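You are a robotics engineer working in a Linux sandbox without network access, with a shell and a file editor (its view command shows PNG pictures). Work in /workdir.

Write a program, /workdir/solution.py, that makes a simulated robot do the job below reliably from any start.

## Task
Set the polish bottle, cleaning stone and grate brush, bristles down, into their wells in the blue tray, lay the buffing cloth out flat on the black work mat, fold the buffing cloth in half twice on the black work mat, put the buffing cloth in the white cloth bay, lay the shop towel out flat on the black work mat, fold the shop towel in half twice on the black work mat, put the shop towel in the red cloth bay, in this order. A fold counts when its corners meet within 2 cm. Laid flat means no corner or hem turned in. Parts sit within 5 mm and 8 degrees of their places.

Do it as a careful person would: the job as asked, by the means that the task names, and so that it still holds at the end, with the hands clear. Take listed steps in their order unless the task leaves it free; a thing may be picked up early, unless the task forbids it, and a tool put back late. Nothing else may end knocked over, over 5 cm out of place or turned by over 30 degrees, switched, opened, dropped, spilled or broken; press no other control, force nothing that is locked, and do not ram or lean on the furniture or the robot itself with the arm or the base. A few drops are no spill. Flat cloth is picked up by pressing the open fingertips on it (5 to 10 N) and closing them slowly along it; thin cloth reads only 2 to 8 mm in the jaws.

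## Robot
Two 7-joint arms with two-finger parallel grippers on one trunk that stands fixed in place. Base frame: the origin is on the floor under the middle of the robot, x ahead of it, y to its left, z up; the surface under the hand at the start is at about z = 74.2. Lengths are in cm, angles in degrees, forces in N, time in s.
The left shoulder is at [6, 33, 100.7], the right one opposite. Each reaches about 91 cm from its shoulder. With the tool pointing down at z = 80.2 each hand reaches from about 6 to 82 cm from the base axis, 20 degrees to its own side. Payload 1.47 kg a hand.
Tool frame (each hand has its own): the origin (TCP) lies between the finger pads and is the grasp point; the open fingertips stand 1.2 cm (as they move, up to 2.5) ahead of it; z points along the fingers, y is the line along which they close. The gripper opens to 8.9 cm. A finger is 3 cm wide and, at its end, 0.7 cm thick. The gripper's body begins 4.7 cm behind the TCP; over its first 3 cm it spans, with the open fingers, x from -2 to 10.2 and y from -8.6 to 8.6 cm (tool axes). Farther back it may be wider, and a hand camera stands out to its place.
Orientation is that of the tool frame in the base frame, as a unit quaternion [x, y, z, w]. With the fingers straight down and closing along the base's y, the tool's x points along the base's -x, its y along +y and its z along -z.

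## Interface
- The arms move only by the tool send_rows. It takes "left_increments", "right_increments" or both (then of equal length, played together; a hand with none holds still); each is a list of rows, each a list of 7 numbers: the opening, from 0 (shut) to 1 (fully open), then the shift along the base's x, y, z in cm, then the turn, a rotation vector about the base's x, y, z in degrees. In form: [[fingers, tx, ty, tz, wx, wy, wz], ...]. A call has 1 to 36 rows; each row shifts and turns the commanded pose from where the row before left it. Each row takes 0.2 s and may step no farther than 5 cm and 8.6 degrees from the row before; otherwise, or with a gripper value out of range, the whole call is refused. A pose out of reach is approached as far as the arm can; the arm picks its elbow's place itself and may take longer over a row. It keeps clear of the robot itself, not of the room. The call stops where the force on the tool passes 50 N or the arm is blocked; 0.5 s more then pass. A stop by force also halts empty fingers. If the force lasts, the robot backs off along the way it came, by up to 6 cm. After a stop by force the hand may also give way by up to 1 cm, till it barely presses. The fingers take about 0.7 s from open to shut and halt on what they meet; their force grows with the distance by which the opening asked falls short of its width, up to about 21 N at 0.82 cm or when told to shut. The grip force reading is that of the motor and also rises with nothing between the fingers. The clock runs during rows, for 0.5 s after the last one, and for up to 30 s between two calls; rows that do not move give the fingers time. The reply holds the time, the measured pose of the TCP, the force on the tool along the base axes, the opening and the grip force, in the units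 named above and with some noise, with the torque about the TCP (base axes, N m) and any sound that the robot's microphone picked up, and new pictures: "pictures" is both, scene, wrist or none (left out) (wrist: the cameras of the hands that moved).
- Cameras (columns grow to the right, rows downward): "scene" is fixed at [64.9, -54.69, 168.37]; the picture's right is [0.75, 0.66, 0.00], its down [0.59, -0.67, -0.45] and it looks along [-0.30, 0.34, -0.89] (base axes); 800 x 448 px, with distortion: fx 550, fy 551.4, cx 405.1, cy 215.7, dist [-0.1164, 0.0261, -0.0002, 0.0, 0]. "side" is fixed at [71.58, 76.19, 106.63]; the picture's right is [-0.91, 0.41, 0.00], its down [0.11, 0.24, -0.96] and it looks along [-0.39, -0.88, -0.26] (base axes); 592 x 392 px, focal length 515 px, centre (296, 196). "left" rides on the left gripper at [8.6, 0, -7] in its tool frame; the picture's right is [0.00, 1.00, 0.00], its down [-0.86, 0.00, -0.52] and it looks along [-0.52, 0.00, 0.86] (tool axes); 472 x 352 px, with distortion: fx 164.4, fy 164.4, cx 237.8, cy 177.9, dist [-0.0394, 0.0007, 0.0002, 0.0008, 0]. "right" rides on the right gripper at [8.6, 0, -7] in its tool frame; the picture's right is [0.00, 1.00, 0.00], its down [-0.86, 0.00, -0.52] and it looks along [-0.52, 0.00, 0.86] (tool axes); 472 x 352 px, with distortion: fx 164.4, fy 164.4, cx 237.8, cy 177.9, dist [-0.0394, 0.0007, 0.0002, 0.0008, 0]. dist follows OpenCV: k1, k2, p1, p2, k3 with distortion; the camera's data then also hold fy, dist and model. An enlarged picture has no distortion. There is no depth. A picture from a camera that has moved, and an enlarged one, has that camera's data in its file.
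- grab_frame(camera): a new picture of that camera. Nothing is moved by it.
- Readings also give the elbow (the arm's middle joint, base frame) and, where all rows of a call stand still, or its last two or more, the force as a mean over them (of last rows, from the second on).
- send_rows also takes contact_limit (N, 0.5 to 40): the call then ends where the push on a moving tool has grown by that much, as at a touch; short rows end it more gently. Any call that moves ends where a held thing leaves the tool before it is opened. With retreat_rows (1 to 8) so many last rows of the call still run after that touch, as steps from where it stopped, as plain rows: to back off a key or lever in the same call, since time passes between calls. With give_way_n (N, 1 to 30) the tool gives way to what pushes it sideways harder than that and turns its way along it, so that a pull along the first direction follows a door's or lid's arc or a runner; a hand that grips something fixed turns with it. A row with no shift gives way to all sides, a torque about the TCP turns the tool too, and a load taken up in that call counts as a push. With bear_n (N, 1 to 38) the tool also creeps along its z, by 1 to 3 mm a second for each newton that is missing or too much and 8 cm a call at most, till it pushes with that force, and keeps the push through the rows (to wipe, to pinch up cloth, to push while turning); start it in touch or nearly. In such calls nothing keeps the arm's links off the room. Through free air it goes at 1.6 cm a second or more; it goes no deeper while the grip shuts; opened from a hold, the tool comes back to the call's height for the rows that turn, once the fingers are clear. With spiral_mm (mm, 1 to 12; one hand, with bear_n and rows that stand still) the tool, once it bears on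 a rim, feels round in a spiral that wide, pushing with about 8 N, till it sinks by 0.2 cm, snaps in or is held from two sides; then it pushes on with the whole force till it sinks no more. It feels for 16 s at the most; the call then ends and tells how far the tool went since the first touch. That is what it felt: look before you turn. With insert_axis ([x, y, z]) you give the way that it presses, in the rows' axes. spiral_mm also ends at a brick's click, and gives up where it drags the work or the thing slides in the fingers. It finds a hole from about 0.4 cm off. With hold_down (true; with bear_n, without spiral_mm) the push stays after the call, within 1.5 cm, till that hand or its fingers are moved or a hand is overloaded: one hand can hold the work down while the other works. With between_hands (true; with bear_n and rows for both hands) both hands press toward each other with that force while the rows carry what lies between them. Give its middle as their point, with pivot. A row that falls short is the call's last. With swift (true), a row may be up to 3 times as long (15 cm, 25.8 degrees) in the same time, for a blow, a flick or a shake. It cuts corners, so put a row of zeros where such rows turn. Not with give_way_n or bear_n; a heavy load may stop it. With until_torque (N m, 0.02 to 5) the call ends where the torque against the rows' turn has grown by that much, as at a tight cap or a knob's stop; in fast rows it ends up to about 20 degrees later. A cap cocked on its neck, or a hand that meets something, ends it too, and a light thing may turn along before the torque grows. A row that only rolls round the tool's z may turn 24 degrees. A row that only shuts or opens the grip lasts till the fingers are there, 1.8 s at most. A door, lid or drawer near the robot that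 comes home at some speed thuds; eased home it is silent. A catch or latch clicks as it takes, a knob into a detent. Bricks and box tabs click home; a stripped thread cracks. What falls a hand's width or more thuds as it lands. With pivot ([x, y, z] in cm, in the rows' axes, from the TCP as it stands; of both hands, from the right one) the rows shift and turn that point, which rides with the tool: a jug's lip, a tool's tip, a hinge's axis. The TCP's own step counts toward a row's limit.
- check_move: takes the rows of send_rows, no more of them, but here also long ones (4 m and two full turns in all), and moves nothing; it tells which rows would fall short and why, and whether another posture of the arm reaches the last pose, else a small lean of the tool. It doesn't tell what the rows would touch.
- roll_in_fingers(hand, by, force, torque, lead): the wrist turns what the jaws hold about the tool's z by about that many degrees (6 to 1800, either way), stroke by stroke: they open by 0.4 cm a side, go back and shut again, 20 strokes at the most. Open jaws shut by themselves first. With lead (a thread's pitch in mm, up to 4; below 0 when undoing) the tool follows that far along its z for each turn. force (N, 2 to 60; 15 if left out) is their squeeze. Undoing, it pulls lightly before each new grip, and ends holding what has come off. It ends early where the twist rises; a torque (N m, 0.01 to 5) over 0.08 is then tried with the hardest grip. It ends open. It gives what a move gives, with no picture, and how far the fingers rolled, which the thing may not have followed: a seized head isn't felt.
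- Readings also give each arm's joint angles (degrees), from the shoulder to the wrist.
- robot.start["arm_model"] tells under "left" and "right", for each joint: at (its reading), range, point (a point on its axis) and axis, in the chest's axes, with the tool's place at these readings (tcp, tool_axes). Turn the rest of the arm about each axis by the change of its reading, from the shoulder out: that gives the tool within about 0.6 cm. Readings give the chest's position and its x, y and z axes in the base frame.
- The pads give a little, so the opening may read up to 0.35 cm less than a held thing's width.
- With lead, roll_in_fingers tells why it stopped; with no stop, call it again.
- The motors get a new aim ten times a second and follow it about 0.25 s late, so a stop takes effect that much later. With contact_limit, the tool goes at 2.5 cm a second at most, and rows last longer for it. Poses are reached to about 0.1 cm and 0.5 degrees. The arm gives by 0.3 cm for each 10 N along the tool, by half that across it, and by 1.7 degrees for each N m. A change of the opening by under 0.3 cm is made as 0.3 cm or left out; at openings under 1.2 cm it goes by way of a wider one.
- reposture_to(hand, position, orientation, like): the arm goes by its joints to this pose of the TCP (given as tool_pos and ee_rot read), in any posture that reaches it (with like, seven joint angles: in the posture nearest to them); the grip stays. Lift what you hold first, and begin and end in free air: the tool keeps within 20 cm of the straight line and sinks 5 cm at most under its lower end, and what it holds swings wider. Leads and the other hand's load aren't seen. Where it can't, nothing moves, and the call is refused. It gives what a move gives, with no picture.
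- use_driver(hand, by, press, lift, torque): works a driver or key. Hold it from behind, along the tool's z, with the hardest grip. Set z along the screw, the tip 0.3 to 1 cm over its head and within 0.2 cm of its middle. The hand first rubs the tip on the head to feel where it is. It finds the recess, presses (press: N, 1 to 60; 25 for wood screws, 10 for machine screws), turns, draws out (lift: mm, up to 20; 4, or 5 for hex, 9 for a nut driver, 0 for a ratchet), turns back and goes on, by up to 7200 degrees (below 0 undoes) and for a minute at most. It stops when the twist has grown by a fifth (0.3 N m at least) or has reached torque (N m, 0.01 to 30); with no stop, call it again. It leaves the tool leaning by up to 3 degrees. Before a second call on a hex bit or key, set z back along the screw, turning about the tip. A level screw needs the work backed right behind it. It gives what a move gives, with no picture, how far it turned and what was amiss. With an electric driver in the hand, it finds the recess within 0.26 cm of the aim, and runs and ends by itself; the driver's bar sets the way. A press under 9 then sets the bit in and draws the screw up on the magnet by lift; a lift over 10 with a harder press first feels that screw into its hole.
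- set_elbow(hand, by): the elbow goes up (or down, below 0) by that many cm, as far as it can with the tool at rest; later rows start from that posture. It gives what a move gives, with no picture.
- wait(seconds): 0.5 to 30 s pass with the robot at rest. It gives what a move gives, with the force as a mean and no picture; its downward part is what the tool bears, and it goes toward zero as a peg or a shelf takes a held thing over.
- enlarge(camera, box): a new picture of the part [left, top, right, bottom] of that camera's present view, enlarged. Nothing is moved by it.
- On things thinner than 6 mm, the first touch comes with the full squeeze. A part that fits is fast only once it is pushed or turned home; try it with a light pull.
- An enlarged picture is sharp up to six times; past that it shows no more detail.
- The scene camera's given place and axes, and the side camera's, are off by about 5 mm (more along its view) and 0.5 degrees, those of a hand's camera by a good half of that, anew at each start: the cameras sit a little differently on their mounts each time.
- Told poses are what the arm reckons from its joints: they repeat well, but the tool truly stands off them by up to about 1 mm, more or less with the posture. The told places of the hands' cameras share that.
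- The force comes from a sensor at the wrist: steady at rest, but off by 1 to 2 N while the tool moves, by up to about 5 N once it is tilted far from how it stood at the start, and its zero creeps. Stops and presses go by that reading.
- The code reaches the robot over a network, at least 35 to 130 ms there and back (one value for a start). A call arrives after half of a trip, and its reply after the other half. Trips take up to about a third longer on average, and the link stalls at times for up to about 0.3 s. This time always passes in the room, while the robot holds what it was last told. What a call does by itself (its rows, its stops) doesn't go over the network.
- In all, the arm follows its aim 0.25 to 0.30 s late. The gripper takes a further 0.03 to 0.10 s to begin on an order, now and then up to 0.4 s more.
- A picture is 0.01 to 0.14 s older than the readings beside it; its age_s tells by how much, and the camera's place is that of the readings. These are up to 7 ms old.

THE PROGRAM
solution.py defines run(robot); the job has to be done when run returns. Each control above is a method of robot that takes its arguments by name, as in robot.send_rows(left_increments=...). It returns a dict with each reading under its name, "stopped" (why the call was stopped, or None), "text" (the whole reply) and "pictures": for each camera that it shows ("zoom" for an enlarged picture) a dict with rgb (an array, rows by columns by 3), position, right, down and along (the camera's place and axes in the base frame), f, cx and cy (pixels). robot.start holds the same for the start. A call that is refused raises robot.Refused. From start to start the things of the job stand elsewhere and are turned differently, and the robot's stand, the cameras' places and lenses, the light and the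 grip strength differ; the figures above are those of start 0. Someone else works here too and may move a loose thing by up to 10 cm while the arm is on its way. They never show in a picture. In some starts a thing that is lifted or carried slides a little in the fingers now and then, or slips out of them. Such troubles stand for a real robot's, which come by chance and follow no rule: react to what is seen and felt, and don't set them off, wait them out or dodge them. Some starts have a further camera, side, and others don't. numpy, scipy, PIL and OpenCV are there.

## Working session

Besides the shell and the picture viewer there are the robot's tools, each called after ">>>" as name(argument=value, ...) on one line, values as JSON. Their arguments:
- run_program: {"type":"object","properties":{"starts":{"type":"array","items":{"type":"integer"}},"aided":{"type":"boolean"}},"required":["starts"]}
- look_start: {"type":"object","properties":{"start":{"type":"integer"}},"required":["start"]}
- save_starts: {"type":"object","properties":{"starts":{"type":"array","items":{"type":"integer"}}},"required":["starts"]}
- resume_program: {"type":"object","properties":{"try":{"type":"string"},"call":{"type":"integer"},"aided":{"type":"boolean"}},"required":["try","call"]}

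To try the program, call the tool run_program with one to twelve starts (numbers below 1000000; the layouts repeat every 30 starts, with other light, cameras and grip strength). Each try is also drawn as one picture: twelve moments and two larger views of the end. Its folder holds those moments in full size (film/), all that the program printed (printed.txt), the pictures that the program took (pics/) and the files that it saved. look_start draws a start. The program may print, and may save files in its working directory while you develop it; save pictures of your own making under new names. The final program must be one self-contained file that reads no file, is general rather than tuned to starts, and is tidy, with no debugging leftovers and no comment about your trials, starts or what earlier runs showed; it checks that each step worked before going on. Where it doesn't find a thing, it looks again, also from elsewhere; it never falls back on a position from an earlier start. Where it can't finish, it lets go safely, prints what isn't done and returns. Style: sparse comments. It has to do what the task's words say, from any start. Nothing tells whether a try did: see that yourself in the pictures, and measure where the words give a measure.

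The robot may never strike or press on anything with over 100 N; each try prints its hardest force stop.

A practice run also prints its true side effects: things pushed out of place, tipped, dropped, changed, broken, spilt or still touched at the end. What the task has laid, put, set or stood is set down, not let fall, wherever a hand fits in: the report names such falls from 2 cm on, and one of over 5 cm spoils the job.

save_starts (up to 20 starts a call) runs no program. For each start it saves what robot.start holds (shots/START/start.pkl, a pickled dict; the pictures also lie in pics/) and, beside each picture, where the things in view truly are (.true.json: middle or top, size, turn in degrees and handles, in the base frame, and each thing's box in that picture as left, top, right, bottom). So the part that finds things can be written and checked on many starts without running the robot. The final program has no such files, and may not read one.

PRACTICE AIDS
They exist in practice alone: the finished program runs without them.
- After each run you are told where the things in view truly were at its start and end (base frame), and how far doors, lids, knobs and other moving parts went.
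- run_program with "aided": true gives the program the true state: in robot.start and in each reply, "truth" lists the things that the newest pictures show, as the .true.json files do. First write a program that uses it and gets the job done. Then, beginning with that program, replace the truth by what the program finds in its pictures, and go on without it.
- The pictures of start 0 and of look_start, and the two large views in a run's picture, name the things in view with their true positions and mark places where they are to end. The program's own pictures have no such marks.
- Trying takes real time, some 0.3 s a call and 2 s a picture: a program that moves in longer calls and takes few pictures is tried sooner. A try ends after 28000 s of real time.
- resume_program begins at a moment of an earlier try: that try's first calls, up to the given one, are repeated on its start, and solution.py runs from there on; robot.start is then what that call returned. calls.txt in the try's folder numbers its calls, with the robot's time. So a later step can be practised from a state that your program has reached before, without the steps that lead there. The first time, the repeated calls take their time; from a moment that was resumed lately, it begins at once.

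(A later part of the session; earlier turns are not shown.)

>>> run_program(starts=[6,12,18,16,17,3,10,26,0,9,25,19], aided=true)

```text
start 6: the program ran to its end; ended at 675 s after 423 calls; force stops 0; side effects: none; picture: runs/099_start6/film.png
truly, at the start (base frame, cm): polish bottle middle [50.9, -1.6, 80.1], turned -151.0 degrees; cleaning stone middle [47.1, -19.4, 76.3], turned -10.0 degrees; grate brush middle [39.1, -3.9, 76.1], turned 59.0 degrees; buffing cloth middle [29.2, 23.2, 74.6], its own corners [[18.3, 36.4, 74.1], [20.6, 10.1, 74.1], [39.4, 9.9, 74.1], [38.6, 36.0, 74.1]], 63% lying open; black work mat top [40.6, -11.1, 74.2], turned -90.0 degrees; white cloth bay top [31.6, -45.3, 74.3], turned -90.0 degrees; shop towel middle [55.6, 21.7, 74.9], its own corners [[47.1, 34.4, 74.1], [44.2, 8.4, 74.1], [66.5, 10.0, 74.1], [65.4, 35.6, 74.1]], 61% lying open; red cloth bay top [49.6, -45.3, 74.3], turned -90.0 degrees; care kit tray middle [40.6, -42.1, 75.5], turned -90.0 degrees
truly, at the end (base frame, cm): polish bottle middle [27.9, -32.5, 80.3], turned -157.0 degrees; cleaning stone middle [36.6, -32.5, 76.5], turned -90.0 degrees; grate brush middle [50.1, -32.5, 76.3], turned 90.0 degrees; buffing cloth middle [31.1, -45.1, 75.0], its own corners [[23.8, -53.2, 74.5], [34.9, -48.4, 76.3], [24.5, -51.5, 74.7], [24.5, -53.0, 75.2]], 27% lying open; black work mat top [40.6, -11.1, 74.2], turned -90.0 degrees; white cloth bay top [31.6, -45.3, 74.3], turned -90.0 degrees; shop towel middle [49.7, -45.0, 75.2], its own corners [[57.6, -38.4, 74.5], [55.4, -39.9, 75.0], [57.2, -40.1, 74.7], [56.2, -38.1, 75.7]], 26% lying open; red cloth bay top [49.6, -45.3, 74.3], turned -90.0 degrees; care kit tray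 middle [40.6, -42.1, 75.5], turned -90.0 degrees; polish carton middle [80.2, 34.1, 80.5], turned -88.0 degrees
cleaning stone: stopped in row 10 (right hand): the held thing left the tool; the commanded pose is now the me
shop towel: the two layers are not both in the fingers

start 12: the program ran to its end; ended at 853 s after 494 calls; force stops 0; side effects: none; picture: runs/099_start12/film.png
truly, at the start (base frame, cm): polish bottle middle [45.2, -6.3, 80.1], turned -30.0 degrees; cleaning stone middle [57.0, -1.9, 76.3], turned -51.0 degrees; grate brush middle [59.2, 6.2, 76.1], turned 80.0 degrees; buffing cloth middle [39.5, 36.3, 74.6], its own corners [[28.9, 49.6, 74.1], [30.6, 23.6, 74.1], [49.4, 22.7, 74.1], [49.2, 48.9, 74.1]], 62% lying open; black work mat top [50.6, -1.1, 74.2], turned -90.0 degrees; white cloth bay top [41.6, -35.3, 74.3], turned -90.0 degrees; shop towel middle [65.6, 35.2, 74.8], its own corners [[55.1, 46.2, 74.1], [56.8, 20.1, 74.2], [78.2, 25.4, 74.1], [72.8, 50.6, 74.1]], 60% lying open; red cloth bay top [59.6, -35.3, 74.3], turned -90.0 degrees; care kit tray middle [50.6, -32.1, 75.5], turned -90.0 degrees
truly, at the end (base frame, cm): polish bottle middle [38.0, -22.6, 80.3], turned -30.0 degrees; cleaning stone middle [46.6, -22.6, 76.5], turned -89.0 degrees; grate brush middle [60.2, -22.6, 76.4], turned 90.0 degrees; buffing cloth middle [40.9, -35.1, 75.0], its own corners [[34.0, -41.5, 74.5], [34.5, -40.8, 76.0], [33.7, -40.6, 75.7], [33.8, -41.2, 75.0]], 25% lying open; black work mat top [50.6, -1.1, 74.2], turned -90.0 degrees; white cloth bay top [41.6, -35.3, 74.3], turned -90.0 degrees; shop towel middle [58.6, -34.1, 75.5], its own corners [[65.3, -32.0, 74.5], [62.8, -26.7, 74.5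], [66.6, -27.4, 74.5], [60.3, -26.9, 74.9]], 29% lying open; red cloth bay top [59.6, -35.3, 74.3], turned -90.0 degrees; care kit tray middle [50.6, -32.1, 75.5], turned -90.0 degrees
shop towel: the two layers are not both in the fingers
shop towel: the two layers are not both in the fingers
shop towel: the two layers are not both in the fingers

start 18: the program ran to its end; ended at 696 s after 414 calls; force stops 1, the hardest at 50 N; side effects: none; picture: runs/099_start18/film.png
truly, at the start (base frame, cm): polish bottle middle [60.8, -11.6, 80.1], turned -29.0 degrees; cleaning stone middle [53.4, 3.0, 76.3], turned 70.0 degrees; grate brush middle [44.5, -7.0, 76.1], turned 7.0 degrees; buffing cloth middle [42.0, 32.6, 74.6], its own corners [[31.5, 46.2, 74.1], [33.3, 19.6, 74.1], [51.9, 19.1, 74.1], [51.5, 45.3, 74.1]], 62% lying open; black work mat top [50.6, -1.1, 74.2], turned -90.0 degrees; white cloth bay top [41.6, -35.3, 74.3], turned -90.0 degrees; shop towel middle [68.8, 37.0, 74.9], its own corners [[59.8, 49.4, 74.1], [57.8, 23.4, 74.2], [79.8, 25.5, 74.1], [78.1, 51.2, 74.1]], 60% lying open; red cloth bay top [59.6, -35.3, 74.3], turned -90.0 degrees; care kit tray middle [50.6, -32.1, 75.5], turned -90.0 degrees
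truly, at the end (base frame, cm): polish bottle middle [37.7, -22.3, 80.3], turned -21.0 degrees; cleaning stone middle [46.4, -22.6, 76.5], turned 90.0 degrees; grate brush middle [59.9, -22.6, 76.3], turned -91.0 degrees; buffing cloth middle [39.7, -36.3, 74.9], its own corners [[34.7, -44.2, 74.7], [35.4, -44.0, 75.9], [33.6, -43.6, 75.8], [34.0, -43.2, 74.7]], 27% lying open; black work mat top [50.6, -1.1, 74.2], turned -90.0 degrees; white cloth bay top [41.4, -35.3, 74.3], turned -90.0 degrees; shop towel middle [59.8, -33.6, 75.2], its own corners [[65.6, -27.2, 74.5], [62.7, -26.4, 76.6], [66.0, -26.2, 77.2], [64.1, -26.5, 75.7]], 28% lying open; red cloth bay top [59.4, -35.4, 74.3], turned -90.0 degrees; care kit tray middle [50.4, -32.1, 75.5], turned -90.0 degrees
grate brush: stopped in row 16 (right hand): the held thing left the tool; the commanded pose is now the measu
shop towel: stopped in row 3 (right hand): the force on the tool passed its limit at 50 N (the readings are fr

start 16: the program ran to its end; ended at 716 s after 433 calls; force stops 0; side effects: none; picture: runs/099_start16/film.png
truly, at the start (base frame, cm): polish bottle middle [27.2, 10.8, 80.1], turned 85.0 degrees; cleaning stone middle [30.1, -8.2, 76.3], turned -154.0 degrees; grate brush middle [45.7, -10.5, 76.1], turned -119.0 degrees; buffing cloth middle [29.9, 32.8, 74.5], its own corners [[18.2, 45.6, 74.1], [21.8, 19.4, 74.1], [40.4, 19.8, 74.1], [38.9, 45.9, 74.1]], 64% lying open; black work mat top [40.6, -1.1, 74.2], turned -90.0 degrees; white cloth bay top [31.6, -35.3, 74.3], turned -90.0 degrees; shop towel middle [56.3, 35.7, 74.8], its own corners [[51.8, 50.2, 74.1], [41.9, 25.9, 74.2], [63.5, 21.4, 74.1], [69.6, 46.4, 74.1]], 61%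 lying open; red cloth bay top [49.6, -35.3, 74.3], turned -90.0 degrees; care kit tray middle [40.6, -32.1, 75.5], turned -90.0 degrees
truly, at the end (base frame, cm): polish bottle middle [27.9, -22.6, 80.3], turned 86.0 degrees; cleaning stone middle [36.5, -22.5, 76.5], turned 90.0 degrees; grate brush middle [50.1, -22.4, 76.3], turned -90.0 degrees; buffing cloth middle [30.2, -35.8, 74.9], its own corners [[23.9, -40.6, 74.5], [24.6, -42.1, 75.9], [24.1, -42.5, 75.4], [24.1, -42.6, 74.6]], 26% lying open; black work mat top [40.6, -1.1, 74.2], turned -90.0 degrees; white cloth bay top [31.6, -35.3, 74.3], turned -90.0 degrees; shop towel middle [49.6, -35.2, 75.2], its own corners [[56.6, -30.7, 74.5], [53.7, -28.2, 75.5], [56.0, -28.8, 74.5], [55.4, -28.5, 74.8]], 26% lying open; red cloth bay top [49.6, -35.3, 74.3], turned -90.0 degrees; care kit tray middle [40.6, -32.1, 75.5], turned -90.0 degrees; polish carton middle [80.2, 44.1, 80.5], turned -88.0 degrees
shop towel: the two layers are not both in the fingers
shop towel: the two layers are not both in the fingers
shop towel: the two layers are not both in the fingers

start 17: the program ran to its end; ended at 1336 s after 654 calls; force stops 0; side effects: none; picture: runs/099_start17/film.png
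truly, at the start (base frame, cm): polish bottle middle [61.4, -16.0, 80.1], turned -118.0 degrees; cleaning stone middle [68.8, -7.6, 76.3], turned -42.0 degrees; grate brush middle [46.1, -4.4, 76.1], turned -93.0 degrees; buffing cloth middle [40.2, 25.4, 74.5], its own corners [[29.2, 38.3, 74.1], [31.8, 12.2, 74.1], [50.5, 12.2, 74.1], [49.5, 38.3, 74.1]], 63% lying open; black work mat top [50.6, -11.1, 74.2], turned -90.0 degrees; white cloth bay top [41.6, -45.3, 74.3], turned -90.0 degrees; shop towel middle [65.6, 22.3, 74.8], its own corners [[57.9, 35.4, 74.1], [53.7, 9.6, 74.2], [75.7, 10.0, 74.1], [76.1, 35.7, 74.1]], 61% lying open; red cloth bay top [59.6, -45.3, 74.3], turned -90.0 degrees; care kit tray middle [50.6, -42.1, 75.5], turned -90.0 degrees
truly, at the end (base frame, cm): polish bottle middle [38.0, -32.5, 80.3], turned -118.0 degrees; cleaning stone middle [46.5, -32.5, 76.5], turned -90.0 degrees; grate brush middle [60.2, -32.5, 76.3], turned -90.0 degrees; buffing cloth middle [44.3, -46.2, 75.6], its own corners [[40.3, -42.0, 74.5], [44.6, -41.8, 74.4], [41.1, -41.7, 74.5], [40.1, -43.1, 74.5]], 15% lying open; black work mat top [50.6, -11.1, 74.2], turned -90.0 degrees; shop towel middle [49.2, -8.3, 74.3], its own corners [[35.3, 6.8, 74.3], [34.5, -21.4, 74.3], [62.3, -22.6, 74.6], [62.1, 5.1, 74.4]], 100% lying open; red cloth bay top [59.7, -45.3, 74.3], turned -90.0 degrees; care kit tray middle [50.7, -42.1, 75.5], turned -90.0 degrees
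buffing cloth: the right arm has no clear way to the bay
{cloth.name} is not folded in its bay')
<run_path>.Trouble: the shop towel is not folded in its bay

start 3: the program ran to its end; ended at 819 s after 491 calls; force stops 0; side effects: dry cloth is still touched; picture: runs/099_start3/film.png
truly, at the start (base frame, cm): polish bottle middle [64.3, -3.0, 80.1], turned 178.0 degrees; cleaning stone middle [56.7, 7.2, 76.3], turned 52.0 degrees; grate brush middle [49.4, -6.0, 76.1], turned 103.0 degrees; buffing cloth middle [47.0, 32.6, 74.6], its own corners [[36.5, 46.2, 74.1], [38.3, 19.6, 74.1], [56.9, 19.1, 74.1], [56.5, 45.3, 74.1]], 62% lying open; black work mat top [55.6, -1.1, 74.2], turned -90.0 degrees; white cloth bay top [46.6, -35.3, 74.3], turned -90.0 degrees; shop towel middle [73.2, 37.6, 74.8], its own corners [[62.5, 48.4, 74.1], [64.8, 22.3, 74.1], [86.0, 28.1, 74.1], [80.1, 53.2, 74.1]], 61% lying open; red cloth bay top [64.6, -35.3, 74.3], turned -90.0 degrees; care kit tray middle [55.6, -32.1, 75.5], turned -90.0 degrees
truly, at the end (base frame, cm): polish bottle middle [42.4, -23.7, 80.6], turned 180.0 degrees; cleaning stone middle [51.6, -22.5, 76.5], turned 90.0 degrees; grate brush middle [65.3, -22.4, 76.4], turned 90.0 degrees; buffing cloth middle [46.2, -35.8, 74.9], its own corners [[41.0, -42.9, 74.5], [40.4, -42.5, 76.2], [38.9, -42.8, 74.5], [40.7, -42.5, 74.6]], 28% lying open; black work mat top [55.6, -1.1, 74.2], turned -90.0 degrees; white cloth bay top [46.6, -35.3, 74.3], turned -90.0 degrees; shop towel middle [48.0, -1.0, 74.6], its own corners [[40.6, 12.4, 74.3], [42.5, -11.8, 75.6], [42.1, -11.9, 77.0], [40.9, 12.2, 75.3]], 48% lying open; red cloth bay top [64.6, -35.3, 74.3], turned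 -90.0 degrees; care kit tray middle [55.6, -32.1, 75.5], turned -90.0 degrees
grate brush: the fingers met something on the way down
grate brush: the fingers met something on the way down
grate brush: the fingers met something on the way down

start 10: the program ran to its end; ended at 709 s after 423 calls; force stops 1, the hardest at 50 N; side effects: none; picture: runs/099_start10/film.png
truly, at the start (base frame, cm): polish bottle middle [54.4, -2.2, 80.1], turned -38.0 degrees; cleaning stone middle [45.6, -12.7, 76.3], turned -79.0 degrees; grate brush middle [68.0, 2.0, 76.1], turned 46.0 degrees; buffing cloth middle [39.8, 32.7, 74.6], its own corners [[29.5, 46.2, 74.1], [30.7, 20.0, 74.1], [49.5, 19.0, 74.1], [49.7, 45.1, 74.1]], 63% lying open; black work mat top [50.6, -1.1, 74.2], turned -90.0 degrees; white cloth bay top [41.6, -35.3, 74.3], turned -90.0 degrees; shop towel middle [64.3, 35.2, 74.9], its own corners [[55.5, 47.7, 74.1], [53.2, 21.6, 74.2], [75.3, 23.6, 74.1], [73.8, 49.3, 74.1]], 61% lying open; red cloth bay top [59.6, -35.3, 74.3], turned -90.0 degrees; care kit tray middle [50.6, -32.1, 75.5], turned -90.0 degrees
truly, at the end (base frame, cm): polish bottle middle [38.0, -22.5, 80.3], turned -43.0 degrees; cleaning stone middle [46.7, -22.5, 76.5], turned -90.0 degrees; grate brush middle [60.1, -22.5, 76.3], turned 90.0 degrees; buffing cloth middle [40.3, -35.5, 75.0], its own corners [[33.9, -42.7, 74.5], [34.7, -42.1, 76.1], [33.1, -40.4, 76.0], [33.5, -41.5, 75.3]], 26% lying open; black work mat top [50.6, -1.1, 74.2], turned -90.0 degrees; white cloth bay top [41.7, -35.3, 74.3], turned -90.0 degrees; shop towel middle [41.4, -0.9, 74.5], its own corners [[34.9, 13.4, 74.3], [34.8, -13.4, 74.4], [35.0, -14.6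, 74.9], [34.5, 12.3, 75.5]], 51% lying open; red cloth bay top [59.7, -35.3, 74.3], turned -90.0 degrees; care kit tray middle [50.7, -32.1, 75.5], turned -90.0 degrees
shop towel: stopped in row 3 (right hand): the force on the tool passed its limit at 50 N (the readings are fr
shop towel: the two layers are not both in the fingers
shop towel: the two layers are not both in the fingers

start 26: the program ran to its end; ended at 754 s after 427 calls; force stops 0; side effects: none; picture: runs/099_start26/film.png
truly, at the start (base frame, cm): polish bottle middle [43.4, -9.6, 80.1], turned 159.0 degrees; cleaning stone middle [39.0, -1.4, 76.3], turned -54.0 degrees; grate brush middle [51.3, 2.6, 76.1], turned -150.0 degrees; buffing cloth middle [29.6, 38.1, 74.6], its own corners [[18.9, 51.5, 74.1], [20.8, 25.2, 74.1], [39.6, 24.6, 74.1], [39.2, 50.8, 74.1]], 63% lying open; black work mat top [40.6, -1.1, 74.2], turned -90.0 degrees; white cloth bay top [31.6, -35.3, 74.3], turned -90.0 degrees; shop towel middle [57.1, 36.4, 74.8], its own corners [[51.2, 50.4, 74.1], [43.6, 25.3, 74.2], [65.5, 22.8, 74.1], [69.2, 48.4, 74.1]], 61% lying open; red cloth bay top [49.6, -35.3, 74.3], turned -90.0 degrees; care kit tray middle [40.6, -32.1, 75.5], turned -90.0 degrees
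truly, at the end (base frame, cm): polish bottle middle [27.9, -22.6, 80.3], turned 159.0 degrees; cleaning stone middle [36.6, -22.4, 76.5], turned -90.0 degrees; grate brush middle [50.2, -22.5, 76.4], turned -90.0 degrees; buffing cloth middle [30.7, -36.3, 74.8], its own corners [[25.7, -44.3, 74.8], [26.4, -43.9, 76.0], [24.8, -43.4, 75.7], [24.6, -43.3, 74.8]], 27% lying open; black work mat top [40.6, -1.1, 74.2], turned -90.0 degrees; white cloth bay top [31.6, -35.3, 74.3], turned -90.0 degrees; shop towel middle [49.8, -35.3, 75.0], its own corners [[56.6, -28.6, 74.5], [54.3, -29.1, 75.3], [57.4, -29.2, 74.5], [54.5, -26.9, 75.3]], 28% lying open; red cloth bay top [49.6, -35.3, 74.3], turned -90.0 degrees; care kit tray middle [40.6, -32.1, 75.5], turned -90.0 degrees; polish carton middle [80.2, 44.1, 80.5], turned -88.0 degrees
shop towel: the two layers are not both in the fingers
shop towel: the two layers are not both in the fingers
shop towel: the two layers are not both in the fingers

start 0: the program ran to its end; ended at 618 s after 372 calls; force stops 0; side effects: none; picture: runs/099_start0/film.png
truly, at the start (base frame, cm): polish bottle middle [46.0, -0.5, 80.1], turned 168.0 degrees; cleaning stone middle [33.0, -6.5, 76.3], turned -17.0 degrees; grate brush middle [51.1, -21.3, 76.1], turned -60.0 degrees; buffing cloth middle [29.9, 26.3, 74.5], its own corners [[19.6, 39.8, 74.1], [20.8, 13.5, 74.1], [39.4, 12.4, 74.1], [40.0, 38.9, 74.1]], 64% lying open; black work mat top [40.6, -11.1, 74.2], turned -90.0 degrees; white cloth bay top [31.6, -45.3, 74.3], turned -90.0 degrees; shop towel middle [59.6, 26.7, 74.9], its own corners [[54.1, 40.9, 74.1], [45.8, 15.9, 74.2], [67.5, 12.9, 74.1], [72.2, 38.2, 74.1]],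 61% lying open; red cloth bay top [49.6, -45.3, 74.3], turned -90.0 degrees; care kit tray middle [40.6, -42.1, 75.5], turned -90.0 degrees
truly, at the end (base frame, cm): polish bottle middle [27.7, -32.5, 80.3], turned 168.0 degrees; cleaning stone middle [36.5, -32.5, 76.5], turned -90.0 degrees; grate brush middle [50.1, -32.6, 76.3], turned -91.0 degrees; buffing cloth middle [29.9, -46.3, 75.0], its own corners [[24.7, -53.4, 74.5], [25.1, -53.4, 76.3], [23.1, -53.0, 74.7], [23.7, -53.4, 74.8]], 26% lying open; black work mat top [40.6, -11.1, 74.2], turned -90.0 degrees; white cloth bay top [31.6, -45.3, 74.3], turned -90.0 degrees; shop towel middle [50.2, -45.5, 75.1], its own corners [[56.5, -38.6, 74.5], [54.6, -39.7, 75.3], [58.1, -39.4, 74.5], [55.0, -37.3, 75.4]], 29% lying open; red cloth bay top [49.6, -45.3, 74.3], turned -90.0 degrees; care kit tray middle [40.6, -42.1, 75.5], turned -90.0 degrees; polish carton middle [80.2, 34.1, 80.5], turned -88.0 degrees; gas valve middle [46.2, 76.1, 77.1], turned -90.0 degrees

start 9: the program ran to its end; ended at 762 s after 441 calls; force stops 0; side effects: none; picture: runs/099_start9/film.png
truly, at the start (base frame, cm): polish bottle middle [46.0, 8.9, 80.1], turned 34.0 degrees; cleaning stone middle [59.8, 9.8, 76.3], turned 100.0 degrees; grate brush middle [42.6, -1.7, 76.1], turned 109.0 degrees; buffing cloth middle [35.0, 39.1, 74.6], its own corners [[24.5, 52.5, 74.1], [26.0, 26.3, 74.1], [44.7, 25.4, 74.1], [44.8, 51.5, 74.1]], 62% lying open; black work mat top [45.6, 3.9, 74.2], turned -90.0 degrees; white cloth bay top [36.6, -30.3, 74.3], turned -90.0 degrees; shop towel middle [61.6, 38.3, 74.8], its own corners [[51.3, 49.6, 74.1], [52.5, 23.3, 74.2], [74.0, 28.2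, 74.1], [69.1, 53.6, 74.1]], 60% lying open; red cloth bay top [54.6, -30.3, 74.3], turned -90.0 degrees; care kit tray middle [45.6, -27.1, 75.5], turned -90.0 degrees
truly, at the end (base frame, cm): polish bottle middle [32.9, -17.4, 80.3], turned 34.0 degrees; cleaning stone middle [41.5, -17.5, 76.5], turned 90.0 degrees; grate brush middle [55.0, -17.5, 76.3], turned 90.0 degrees; buffing cloth middle [34.7, -31.5, 74.9], its own corners [[29.2, -36.8, 74.5], [29.0, -37.1, 76.0], [28.4, -39.2, 75.1], [28.3, -38.3, 75.0]], 26% lying open; black work mat top [45.6, 3.9, 74.2], turned -90.0 degrees; white cloth bay top [36.6, -30.3, 74.3], turned -90.0 degrees; shop towel middle [55.1, -30.1, 75.1], its own corners [[62.4, -26.0, 74.5], [59.1, -21.4, 74.5], [62.4, -22.5, 74.6], [60.7, -24.8, 74.7]], 29% lying open; red cloth bay top [54.6, -30.3, 74.3], turned -90.0 degrees; care kit tray middle [45.6, -27.1, 75.5], turned -90.0 degrees
cleaning stone: stopped in row 6 (right hand): the held thing left the tool; the commanded pose is now the mea

start 25: the program ran to its end; ended at 940 s after 519 calls; force stops 0; side effects: none; picture: runs/099_start25/film.png
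truly, at the start (base frame, cm): polish bottle middle [65.7, 0.3, 80.1], turned -38.0 degrees; cleaning stone middle [46.4, -8.0, 76.3], turned -36.0 degrees; grate brush middle [61.6, -13.2, 76.1], turned -60.0 degrees; buffing cloth middle [47.0, 32.6, 74.6], its own corners [[36.5, 46.2, 74.1], [38.3, 19.6, 74.1], [56.9, 19.1, 74.1], [56.5, 45.3, 74.1]], 62% lying open; black work mat top [55.6, -1.1, 74.2], turned -90.0 degrees; white cloth bay top [46.6, -35.3, 74.3], turned -90.0 degrees; shop towel middle [72.1, 36.2, 74.9], its own corners [[63.5, 48.8, 74.1], [61.0, 22.6, 74.2], [83.1, 24.6, 74.1], [81.7, 50.3, 74.1]], 61% lying open; red cloth bay top [64.6, -35.3, 74.3], turned -90.0 degrees; care kit tray middle [55.6, -32.1, 75.5], turned -90.0 degrees
truly, at the end (base frame, cm): polish bottle middle [42.9, -22.5, 80.3], turned -39.0 degrees; cleaning stone middle [51.6, -22.5, 76.5], turned -90.0 degrees; grate brush middle [65.0, -22.6, 76.3], turned -90.0 degrees; buffing cloth middle [44.5, -38.5, 75.2], its own corners [[43.0, -44.3, 77.2], [40.9, -43.3, 78.3], [39.1, -44.5, 78.1], [40.9, -44.3, 78.0]], 25% lying open; black work mat top [55.6, -1.1, 74.2], turned -90.0 degrees; white cloth bay top [46.5, -35.3, 74.3], turned -90.0 degrees; shop towel middle [64.4, -32.8, 75.4], its own corners [[71.2, -30.7, 74.6], [66.8, -24.1, 76.3], [70.3, -27.6, 74.6], [71.0, -28.6, 74.5]], 28% lying open; red cloth bay top [64.5, -35.3, 74.3], turned -90.0 degrees; care kit tray middle [55.5, -32.1, 75.5], turned -90.0 degrees

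start 19: the program ran to its end; ended at 671 s after 398 calls; force stops 0; side effects: none; picture: runs/099_start19/film.png
truly, at the start (base frame, cm): polish bottle middle [31.0, -11.6, 80.1], turned 88.0 degrees; cleaning stone middle [50.3, -13.2, 76.3], turned -27.0 degrees; grate brush middle [39.0, 0.7, 76.1], turned 28.0 degrees; buffing cloth middle [32.0, 27.6, 74.6], its own corners [[21.5, 41.2, 74.1], [23.3, 14.6, 74.1], [41.9, 14.1, 74.1], [41.5, 40.3, 74.1]], 62% lying open; black work mat top [40.6, -6.1, 74.2], turned -90.0 degrees; white cloth bay top [31.6, -40.3, 74.3], turned -90.0 degrees; shop towel middle [55.8, 28.9, 74.8], its own corners [[48.4, 42.2, 74.1], [43.6, 16.5, 74.2], [65.8, 16.5, 74.1], [66.6, 42.2, 74.1]], 60% lying open; red cloth bay top [49.6, -40.3, 74.3], turned -90.0 degrees; care kit tray middle [40.6, -37.1, 75.5], turned -90.0 degrees
truly, at the end (base frame, cm): polish bottle middle [27.9, -27.6, 80.3], turned 88.0 degrees; cleaning stone middle [36.6, -27.6, 76.5], turned -90.0 degrees; grate brush middle [50.0, -27.6, 76.3], turned 90.0 degrees; buffing cloth middle [31.3, -40.5, 74.9], its own corners [[24.3, -46.8, 74.5], [26.3, -47.5, 75.8], [25.5, -47.8, 75.2], [25.6, -47.9, 74.6]], 26% lying open; black work mat top [40.6, -6.1, 74.2], turned -90.0 degrees; white cloth bay top [31.6, -40.3, 74.3], turned -90.0 degrees; shop towel middle [49.3, -40.0, 75.1], its own corners [[56.4, -36.8, 74.5], [53.3, -31.4, 74.8], [57.6, -34.9, 74.9], [55.1, -35.2, 74.5]], 28% lying open; red cloth bay top [49.6, -40.3, 74.3], turned -90.0 degrees; care kit tray middle [40.6, -37.1, 75.5], turned -90.0 degrees; polish carton middle [80.2, 39.1, 80.5], turned -88.0 degrees
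buffing cloth: the two layers are not both in the fingers
```

```bash
cd /workdir; python3 dev/tb.py 099 green v,fold1,right,left,fold2,scooped,over,bay,square,P; python3 dev/tb.py 099 yellow v,fold1,right,left,fold2,scooped,over,bay,square,P
```

```text
 0 0.4,1.6,0,3.4 1:[-0.2,0.5,1.4][-0.1,0.5,1.1] R0.29 L0.58 fol(-12,-2,4|-10,22,-2|11,-12)4.2 sco(-11,-2,5|-11,25,-2|10,-8)4.1 ove(-9,36,21|-5,25,-15|13,33)4.3 bay(-11,-19,8|-8,16,0|13,-15)3.9
 3 0.4,1.6,34,2.7 1:[-0.5,0.9,1.2][0.5,0.4,1.0] R0.24 !the two layers are not both! 1:[-0.4,0.4,0.9][0.5,0.4,1.0] 1:[-0.1,0.0,1.3][0.2,-0.2,1.0] R0.24 !the two layers are not both! 1:[0.0,-0.2,1.3][0.3,-0.2,1.0] R0.24 !the two layers are not both!
 6 0,0,0,3.4 1:[-0.3,0.3,1.3][0.2,0.2,1.2] R0.24 !the two layers are not both! 1:[-0.4,0.5,-0.1][-0.6,-0.9,1.2] 1:[1.9,-1.5,0.0][-0.8,-3.0,1.0] 1:[0.6,-1.2,1.0][-0.8,-2.2,1.1] 1:[0.4,-0.8,0.8][-0.5,-1.2,1.2] R0.32 L0.29 fol(-14,3,4|-11,16,0|3,-12)3.4 sco(-12,-6,5|-11,11,0|1,-10)2.7 ove(-13,49,24|-14,37,3|8,36)5.6 bay(-15,-22,5|-17,-4,2|3,-14)2.7
 9 0,0,34,2.7 1:[-0.3,0.4,1.2][0.1,-0.1,1.2] R0.29 L0.29 fol(-3,15,8|3,4,6|7,-9)2.7 sco(4,1,12|7,-10,9|10,-18)2.3 ove(36,20,29|24,4,0|0,4)5.0 bay(46,-33,0|35,0,1|12,-17)5.7
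10 0.4,0,0,2.7 1:[-1.1,0.7,0.3][-0.1,0.4,1.2] 1:[3.0,-1.3,0.2][-0.4,-1.9,1.2] 1:[0.2,-0.6,0.7][-0.4,-1.1,1.2] !stopped in row 3 (right hand! 1:[0.2,-0.6,0.7][-0.4,-1.1,1.2] R0.24 !the two layers are not both! 1:[-0.1,-1.1,0.5][-0.4,-1.1,1.2] R0.24 !the two layers are not both! 1:[-0.2,-0.6,0.4][-0.4,-1.1,1.2] R0.2 !the two layers are not both! 1:[-0.3,-1.4,0.1][-0.4,-1.1,1.2] R0.24 !the two layers are not both! 1:[0.0,-1.3,0.6][-0.4,-1.1,1.2] R0.24 !the two layers are not both! !PRINT {cloth.name} is not fo!
12 0.4,0.8,34,2.7 1:[-1.1,1.0,1.0][0.2,0.8,1.1] R0.23 !the two layers are not both! 1:[-1.7,0.4,0.1][0.1,0.6,1.1] 1:[-1.1,0.0,0.5][-0.2,-0.2,1.1] R0.23 !the two layers are not both! 1:[-0.9,0.0,0.2][-0.1,-0.2,1.1] 1:[3.3,-3.3,-0.1][-0.6,-2.8,1.0] R0.2 !the two layers are not both! 1:[2.4,-3.7,-0.8][-0.8,-3.0,1.0] !the cloth is not where it wa! 1:[2.4,-3.7,-0.8][-0.8,-3.0,1.0] R0.23 !the two layers are not both! 1:[2.3,-1.6,-1.5][-1.0,-3.2,0.9] R0.29 L0.17 fol(14,11,1|-23,-3,18|16,-32)5.1 squ(-20,-74,-2|27,-27,-2|-39,-40)7.7 sco(72,-24,-2|28,25,-2|39,-39)7.6 ove(63,-5,35|43,12,-3|40,-14)7.2 bay(53,-25,0|46,13,0|51,-50)7.2
16 0.4,0,34,3.4 1:[-0.8,0.6,1.2][0.1,0.4,1.1] R0.25 !the two layers are not both! 1:[-1.2,0.4,0.5][0.1,0.3,1.1] 1:[3.2,-2.8,0.1][-0.6,-2.5,1.1] 1:[1.0,-1.1,1.1][-0.5,-0.4,1.2] R0.21 !the two layers are not both! 1:[0.4,-0.3,1.0][-0.6,-0.6,1.1] R0.21 !the two layers are not both! 1:[0.5,-0.6,0.9][-0.6,-0.6,1.1] R0.29 L0.29 fol(0,0,4|-10,20,0|8,-7)3.3 sco(10,-19,8|-7,8,0|8,-6)3.3 ove(14,30,30|1,19,6|-1,20)4.5 bay(25,-29,10|19,-6,0|22,-12)4.0
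17 0,0.8,0,3.4 !PRINT {cloth.name} is not fo!
18 0,1.6,0,2.7 1:[-0.6,0.2,1.4][-0.2,0.1,1.1] !stopped in row 3 (right hand! 1:[-0.6,0.2,1.4][-0.2,0.1,1.1] R0.28 L0.66 fol(-4,-7,5|-4,21,0|12,-13)3.8 squ(-11,-34,-1|25,-23,0|-11,-22)3.8 sco(35,-13,-1|23,25,0|22,-11)4.0 ove(11,36,29|16,1,-6|10,7)5.0 bay(8,-29,21|10,4,27|7,-15)3.7
19 0,1.6,34,3.4 1:[-0.6,0.3,1.3][-0.4,0.1,1.1] R0.28 L0.6 fol(-4,-10,5|-2,18,0|13,-11)3.4 squ(-17,-48,2|18,-48,0|-8,-33)5.1 sco(46,-19,2|48,17,0|33,-7)5.1 ove(44,40,34|34,13,-11|34,10)6.8 bay(54,-31,3|19,12,4|16,-13)6.2
25 0.4,0.8,0,2.7 1:[-1.4,1.1,1.2][0.0,0.8,1.2] 1:[-0.6,0.4,1.3][-0.1,0.0,1.2] R0.3 L0.81 fol(-10,-11,7|11,-3,1|6,0)2.3 squ(-22,-43,17|-12,-46,-2|1,-17)5.1 squ(-47,-79,-2|-25,-69,-1|1,-19)9.2 sco(79,-53,-2|70,-25,-1|19,1)9.5 ove(40,15,40|18,19,16|20,6)5.9 bay(66,-44,17|31,-9,0|21,-2)8.1
26 0,0.8,34,3.4 1:[-0.4,0.2,1.3][-0.2,0.1,1.2] R0.24 !the two layers are not both! 1:[-0.8,0.5,0.4][-1.0,-1.2,1.1] R0.88 !the two layers are not both! 1:[-0.1,-0.4,1.1][-1.0,-1.2,1.1] R0.84 !the two layers are not both! 1:[0.3,-0.3,1.0][-1.0,-1.2,1.1] R0.8 !the two layers are not both! 1:[0.4,-0.4,1.2][-1.0,-1.2,1.1] R0.28 L0.32 fol(-9,-3,6|-9,21,-2|10,-12)4.0 sco(-7,-6,7|-9,21,-2|9,-10)3.8 ove(-12,31,27|-11,27,-5|9,7)4.3 bay(-5,-23,8|-6,8,0|17,-21)3.8
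 0 0.4,1.6,0,3.4 1:[-0.2,0.8,1.2][0.3,0.3,1.2] R0.32 L0.19 fol(-12,-18,17|-11,3,3|0,-1)2.8 squ(17,-7,19|-4,-9,3|1,1)2.6 squ(18,-6,18|-4,-9,3|1,1)2.7 squ(15,-5,18|-4,-9,3|1,1)2.5 sco(-4,-16,18|-9,6,3|1,1)2.7 ove(-20,39,34|-22,23,1|-2,12)5.5 bay(-29,-25,17|-29,4,1|-11,3)4.2 squ(4,-9,19|-4,16,2|0,10)3.1 squ(0,-5,18|-4,16,2|0,10)2.7
 3 0.4,1.6,34,2.7 1:[-0.6,0.9,1.3][0.1,0.3,1.1] R0.28 L0.24 fol(-4,-18,16|4,0,1|3,-1)2.5 squ(0,1,16|-11,9,-1|1,3)2.2 sco(2,-3,16|8,13,-1|2,1)2.4 ove(-6,23,24|-4,7,-2|-8,7)3.4 bay(-8,-24,17|-1,1,1|-5,1)3.0 squ(-3,7,17|5,16,0|-5,4)2.1 squ(8,-11,17|5,14,0|-5,3)3.0 squ(-4,6,17|-1,21,0|-4,3)2.3
 6 0,0,0,3.4 1:[-0.2,0.1,1.2][0.2,-0.4,1.2] R0.79 L0.16 fol(-92,-151,14|3,-12,4|6,-6)17.7 squ(141,-91,18|3,12,1|-1,11)17.6 sco(-83,-148,15|12,-4,2|11,1)17.7 ove(-70,27,138|-12,0,8|1,11)15.7 bay(-48,-111,18|-17,-7,2|-2,-7)12.2
 9 0,0,34,2.7 1:[-2.6,1.8,1.0][0.9,1.3,1.0] 1:[-0.8,0.2,1.2][0.0,0.1,1.2] R0.39 L0.21 fol(-6,-4,13|8,4,10|10,-1)2.1 sco(-2,-12,14|7,4,11|9,1)2.1 ove(-20,24,23|-9,17,4|-6,11)3.9 bay(0,-29,29|11,-8,9|10,-5)4.1 squ(11,-1,17|20,13,16|18,7)2.9 squ(25,-21,23|25,4,2|14,8)4.0 squ(3,3,15|24,9,6|15,9)2.6
10 0.4,0,0,2.7 1:[-0.6,0.7,1.2][0.0,0.2,1.2] R0.4 L0.2 fol(-9,-12,14|-1,-1,10|5,-4)2.1 squ(6,-1,14|-2,3,10|4,5)1.5 sco(0,-14,14|0,5,10|3,-1)2.0 ove(-13,17,29|-24,13,0|-15,11)3.6 bay(-16,-29,15|-25,-1,13|-14,3)3.6 squ(-7,-12,17|-24,3,14|-12,4)2.8 squ(-5,-14,17|-23,2,14|-12,4)2.7 squ(-6,-8,16|-23,8,15|-12,4)2.9
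12 0.4,0.8,34,2.7 1:[-0.6,0.8,1.2][0.4,0.3,1.2] R0.41 L0.2 fol(-10,-13,14|0,-2,11|1,-4)2.2 squ(9,-1,14|1,1,10|3,1)1.7 sco(-1,-13,14|0,1,11|0,-1)1.9 ove(-8,38,32|-16,17,3|-6,10)5.0 bay(2,-33,12|-9,-6,10|-2,-3)3.5 squ(-7,-5,15|-9,4,12|-3,3)1.7
16 0.4,0,34,3.4 1:[-0.6,0.6,1.2][0.3,0.1,1.2] R0.4 L0.21 fol(-6,-9,13|5,2,9|-1,-3)1.7 sco(-5,-14,14|4,1,10|-2,-3)2.0 ove(-15,26,28|-4,21,11|-7,12)4.1 bay(15,-30,11|20,-11,8|19,-6)3.5 squ(15,-7,14|19,-2,9|20,-3)2.2
17 0,0.8,0,3.4 1:[0.0,0.4,1.5][0.7,0.2,1.1] R0.4 L0.22 fol(-3,-4,15|6,1,4|-5,2)1.6 sco(-2,-8,15|5,2,6|-6,3)1.7 !the right arm has no clear w! fol(-34,-41,-22|-13,-9,-22|4,0)5.8 sco(-39,-43,-16|-21,-10,-16|1,0)6.0 ove(10,-25,23|-4,-9,6|11,0)3.7 bay(-2,-43,-1|-3,-8,0|11,2)4.7
18 0,1.6,0,2.7 1:[-0.2,0.2,1.2][0.8,0.0,1.2] R0.35 L0.53 fol(-2,-4,13|0,2,11|-4,-3)1.4 sco(0,-6,12|-1,5,10|-4,-1)1.3 ove(-19,29,25|-19,24,2|-12,9)4.3 bay(-25,-19,10|-25,2,8|-15,2)3.3 squ(1,-14,14|-3,7,11|-9,6)2.6 squ(-3,-7,12|-7,11,11|-10,6)1.8 squ(-2,-7,12|-6,11,11|-9,6)1.9
19 0,1.6,34,3.4 1:[-0.1,0.5,1.6][0.4,0.0,1.2] R0.2 !the two layers are not both! 1:[1.1,1.3,1.5][-1.0,-1.3,1.1] 1:[-0.6,0.3,2.3][0.0,-0.7,1.2] R0.28 L0.48 fol(-14,0,13|7,11,4|5,-6)2.5 squ(0,0,15|-12,7,4|6,5)1.9 sco(1,-3,15|8,10,5|5,-6)1.8 ove(-13,28,29|-6,8,15|-3,7)4.2 bay(-5,-31,14|6,-20,7|7,-17)3.4 squ(7,-19,13|10,-12,7|11,-12)2.4
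25 0.4,0.8,0,2.7 1:[-0.6,0.9,1.3][1.2,0.4,1.1] R0.3 L0.18 fol(-12,-16,18|-4,1,2|-3,0)2.7 squ(3,6,18|-10,9,-1|-1,-3)2.3 sco(5,-7,17|9,10,-1|-3,1)2.5 ove(-54,83,14|-19,33,-17|-7,35)10.0 bay(-13,-6,-18|6,24,-15|4,15)3.6 squ(-6,19,1|1,29,5|0,12)2.9 squ(-7,32,1|2,41,7|0,22)4.2 squ(-9,21,11|3,40,9|1,21)4.1
26 0,0.8,34,3.4 1:[-0.2,0.4,1.2][0.8,0.1,1.1] R0.35 L0.24 fol(-3,-4,17|2,2,9|-7,-1)1.8 sco(-1,-8,16|1,4,9|-7,0)1.8 ove(-26,23,20|-28,12,-2|-22,3)4.0 bay(-19,-18,11|-20,3,8|-15,6)2.8 squ(-4,-6,12|-9,9,9|-10,11)2.2
```

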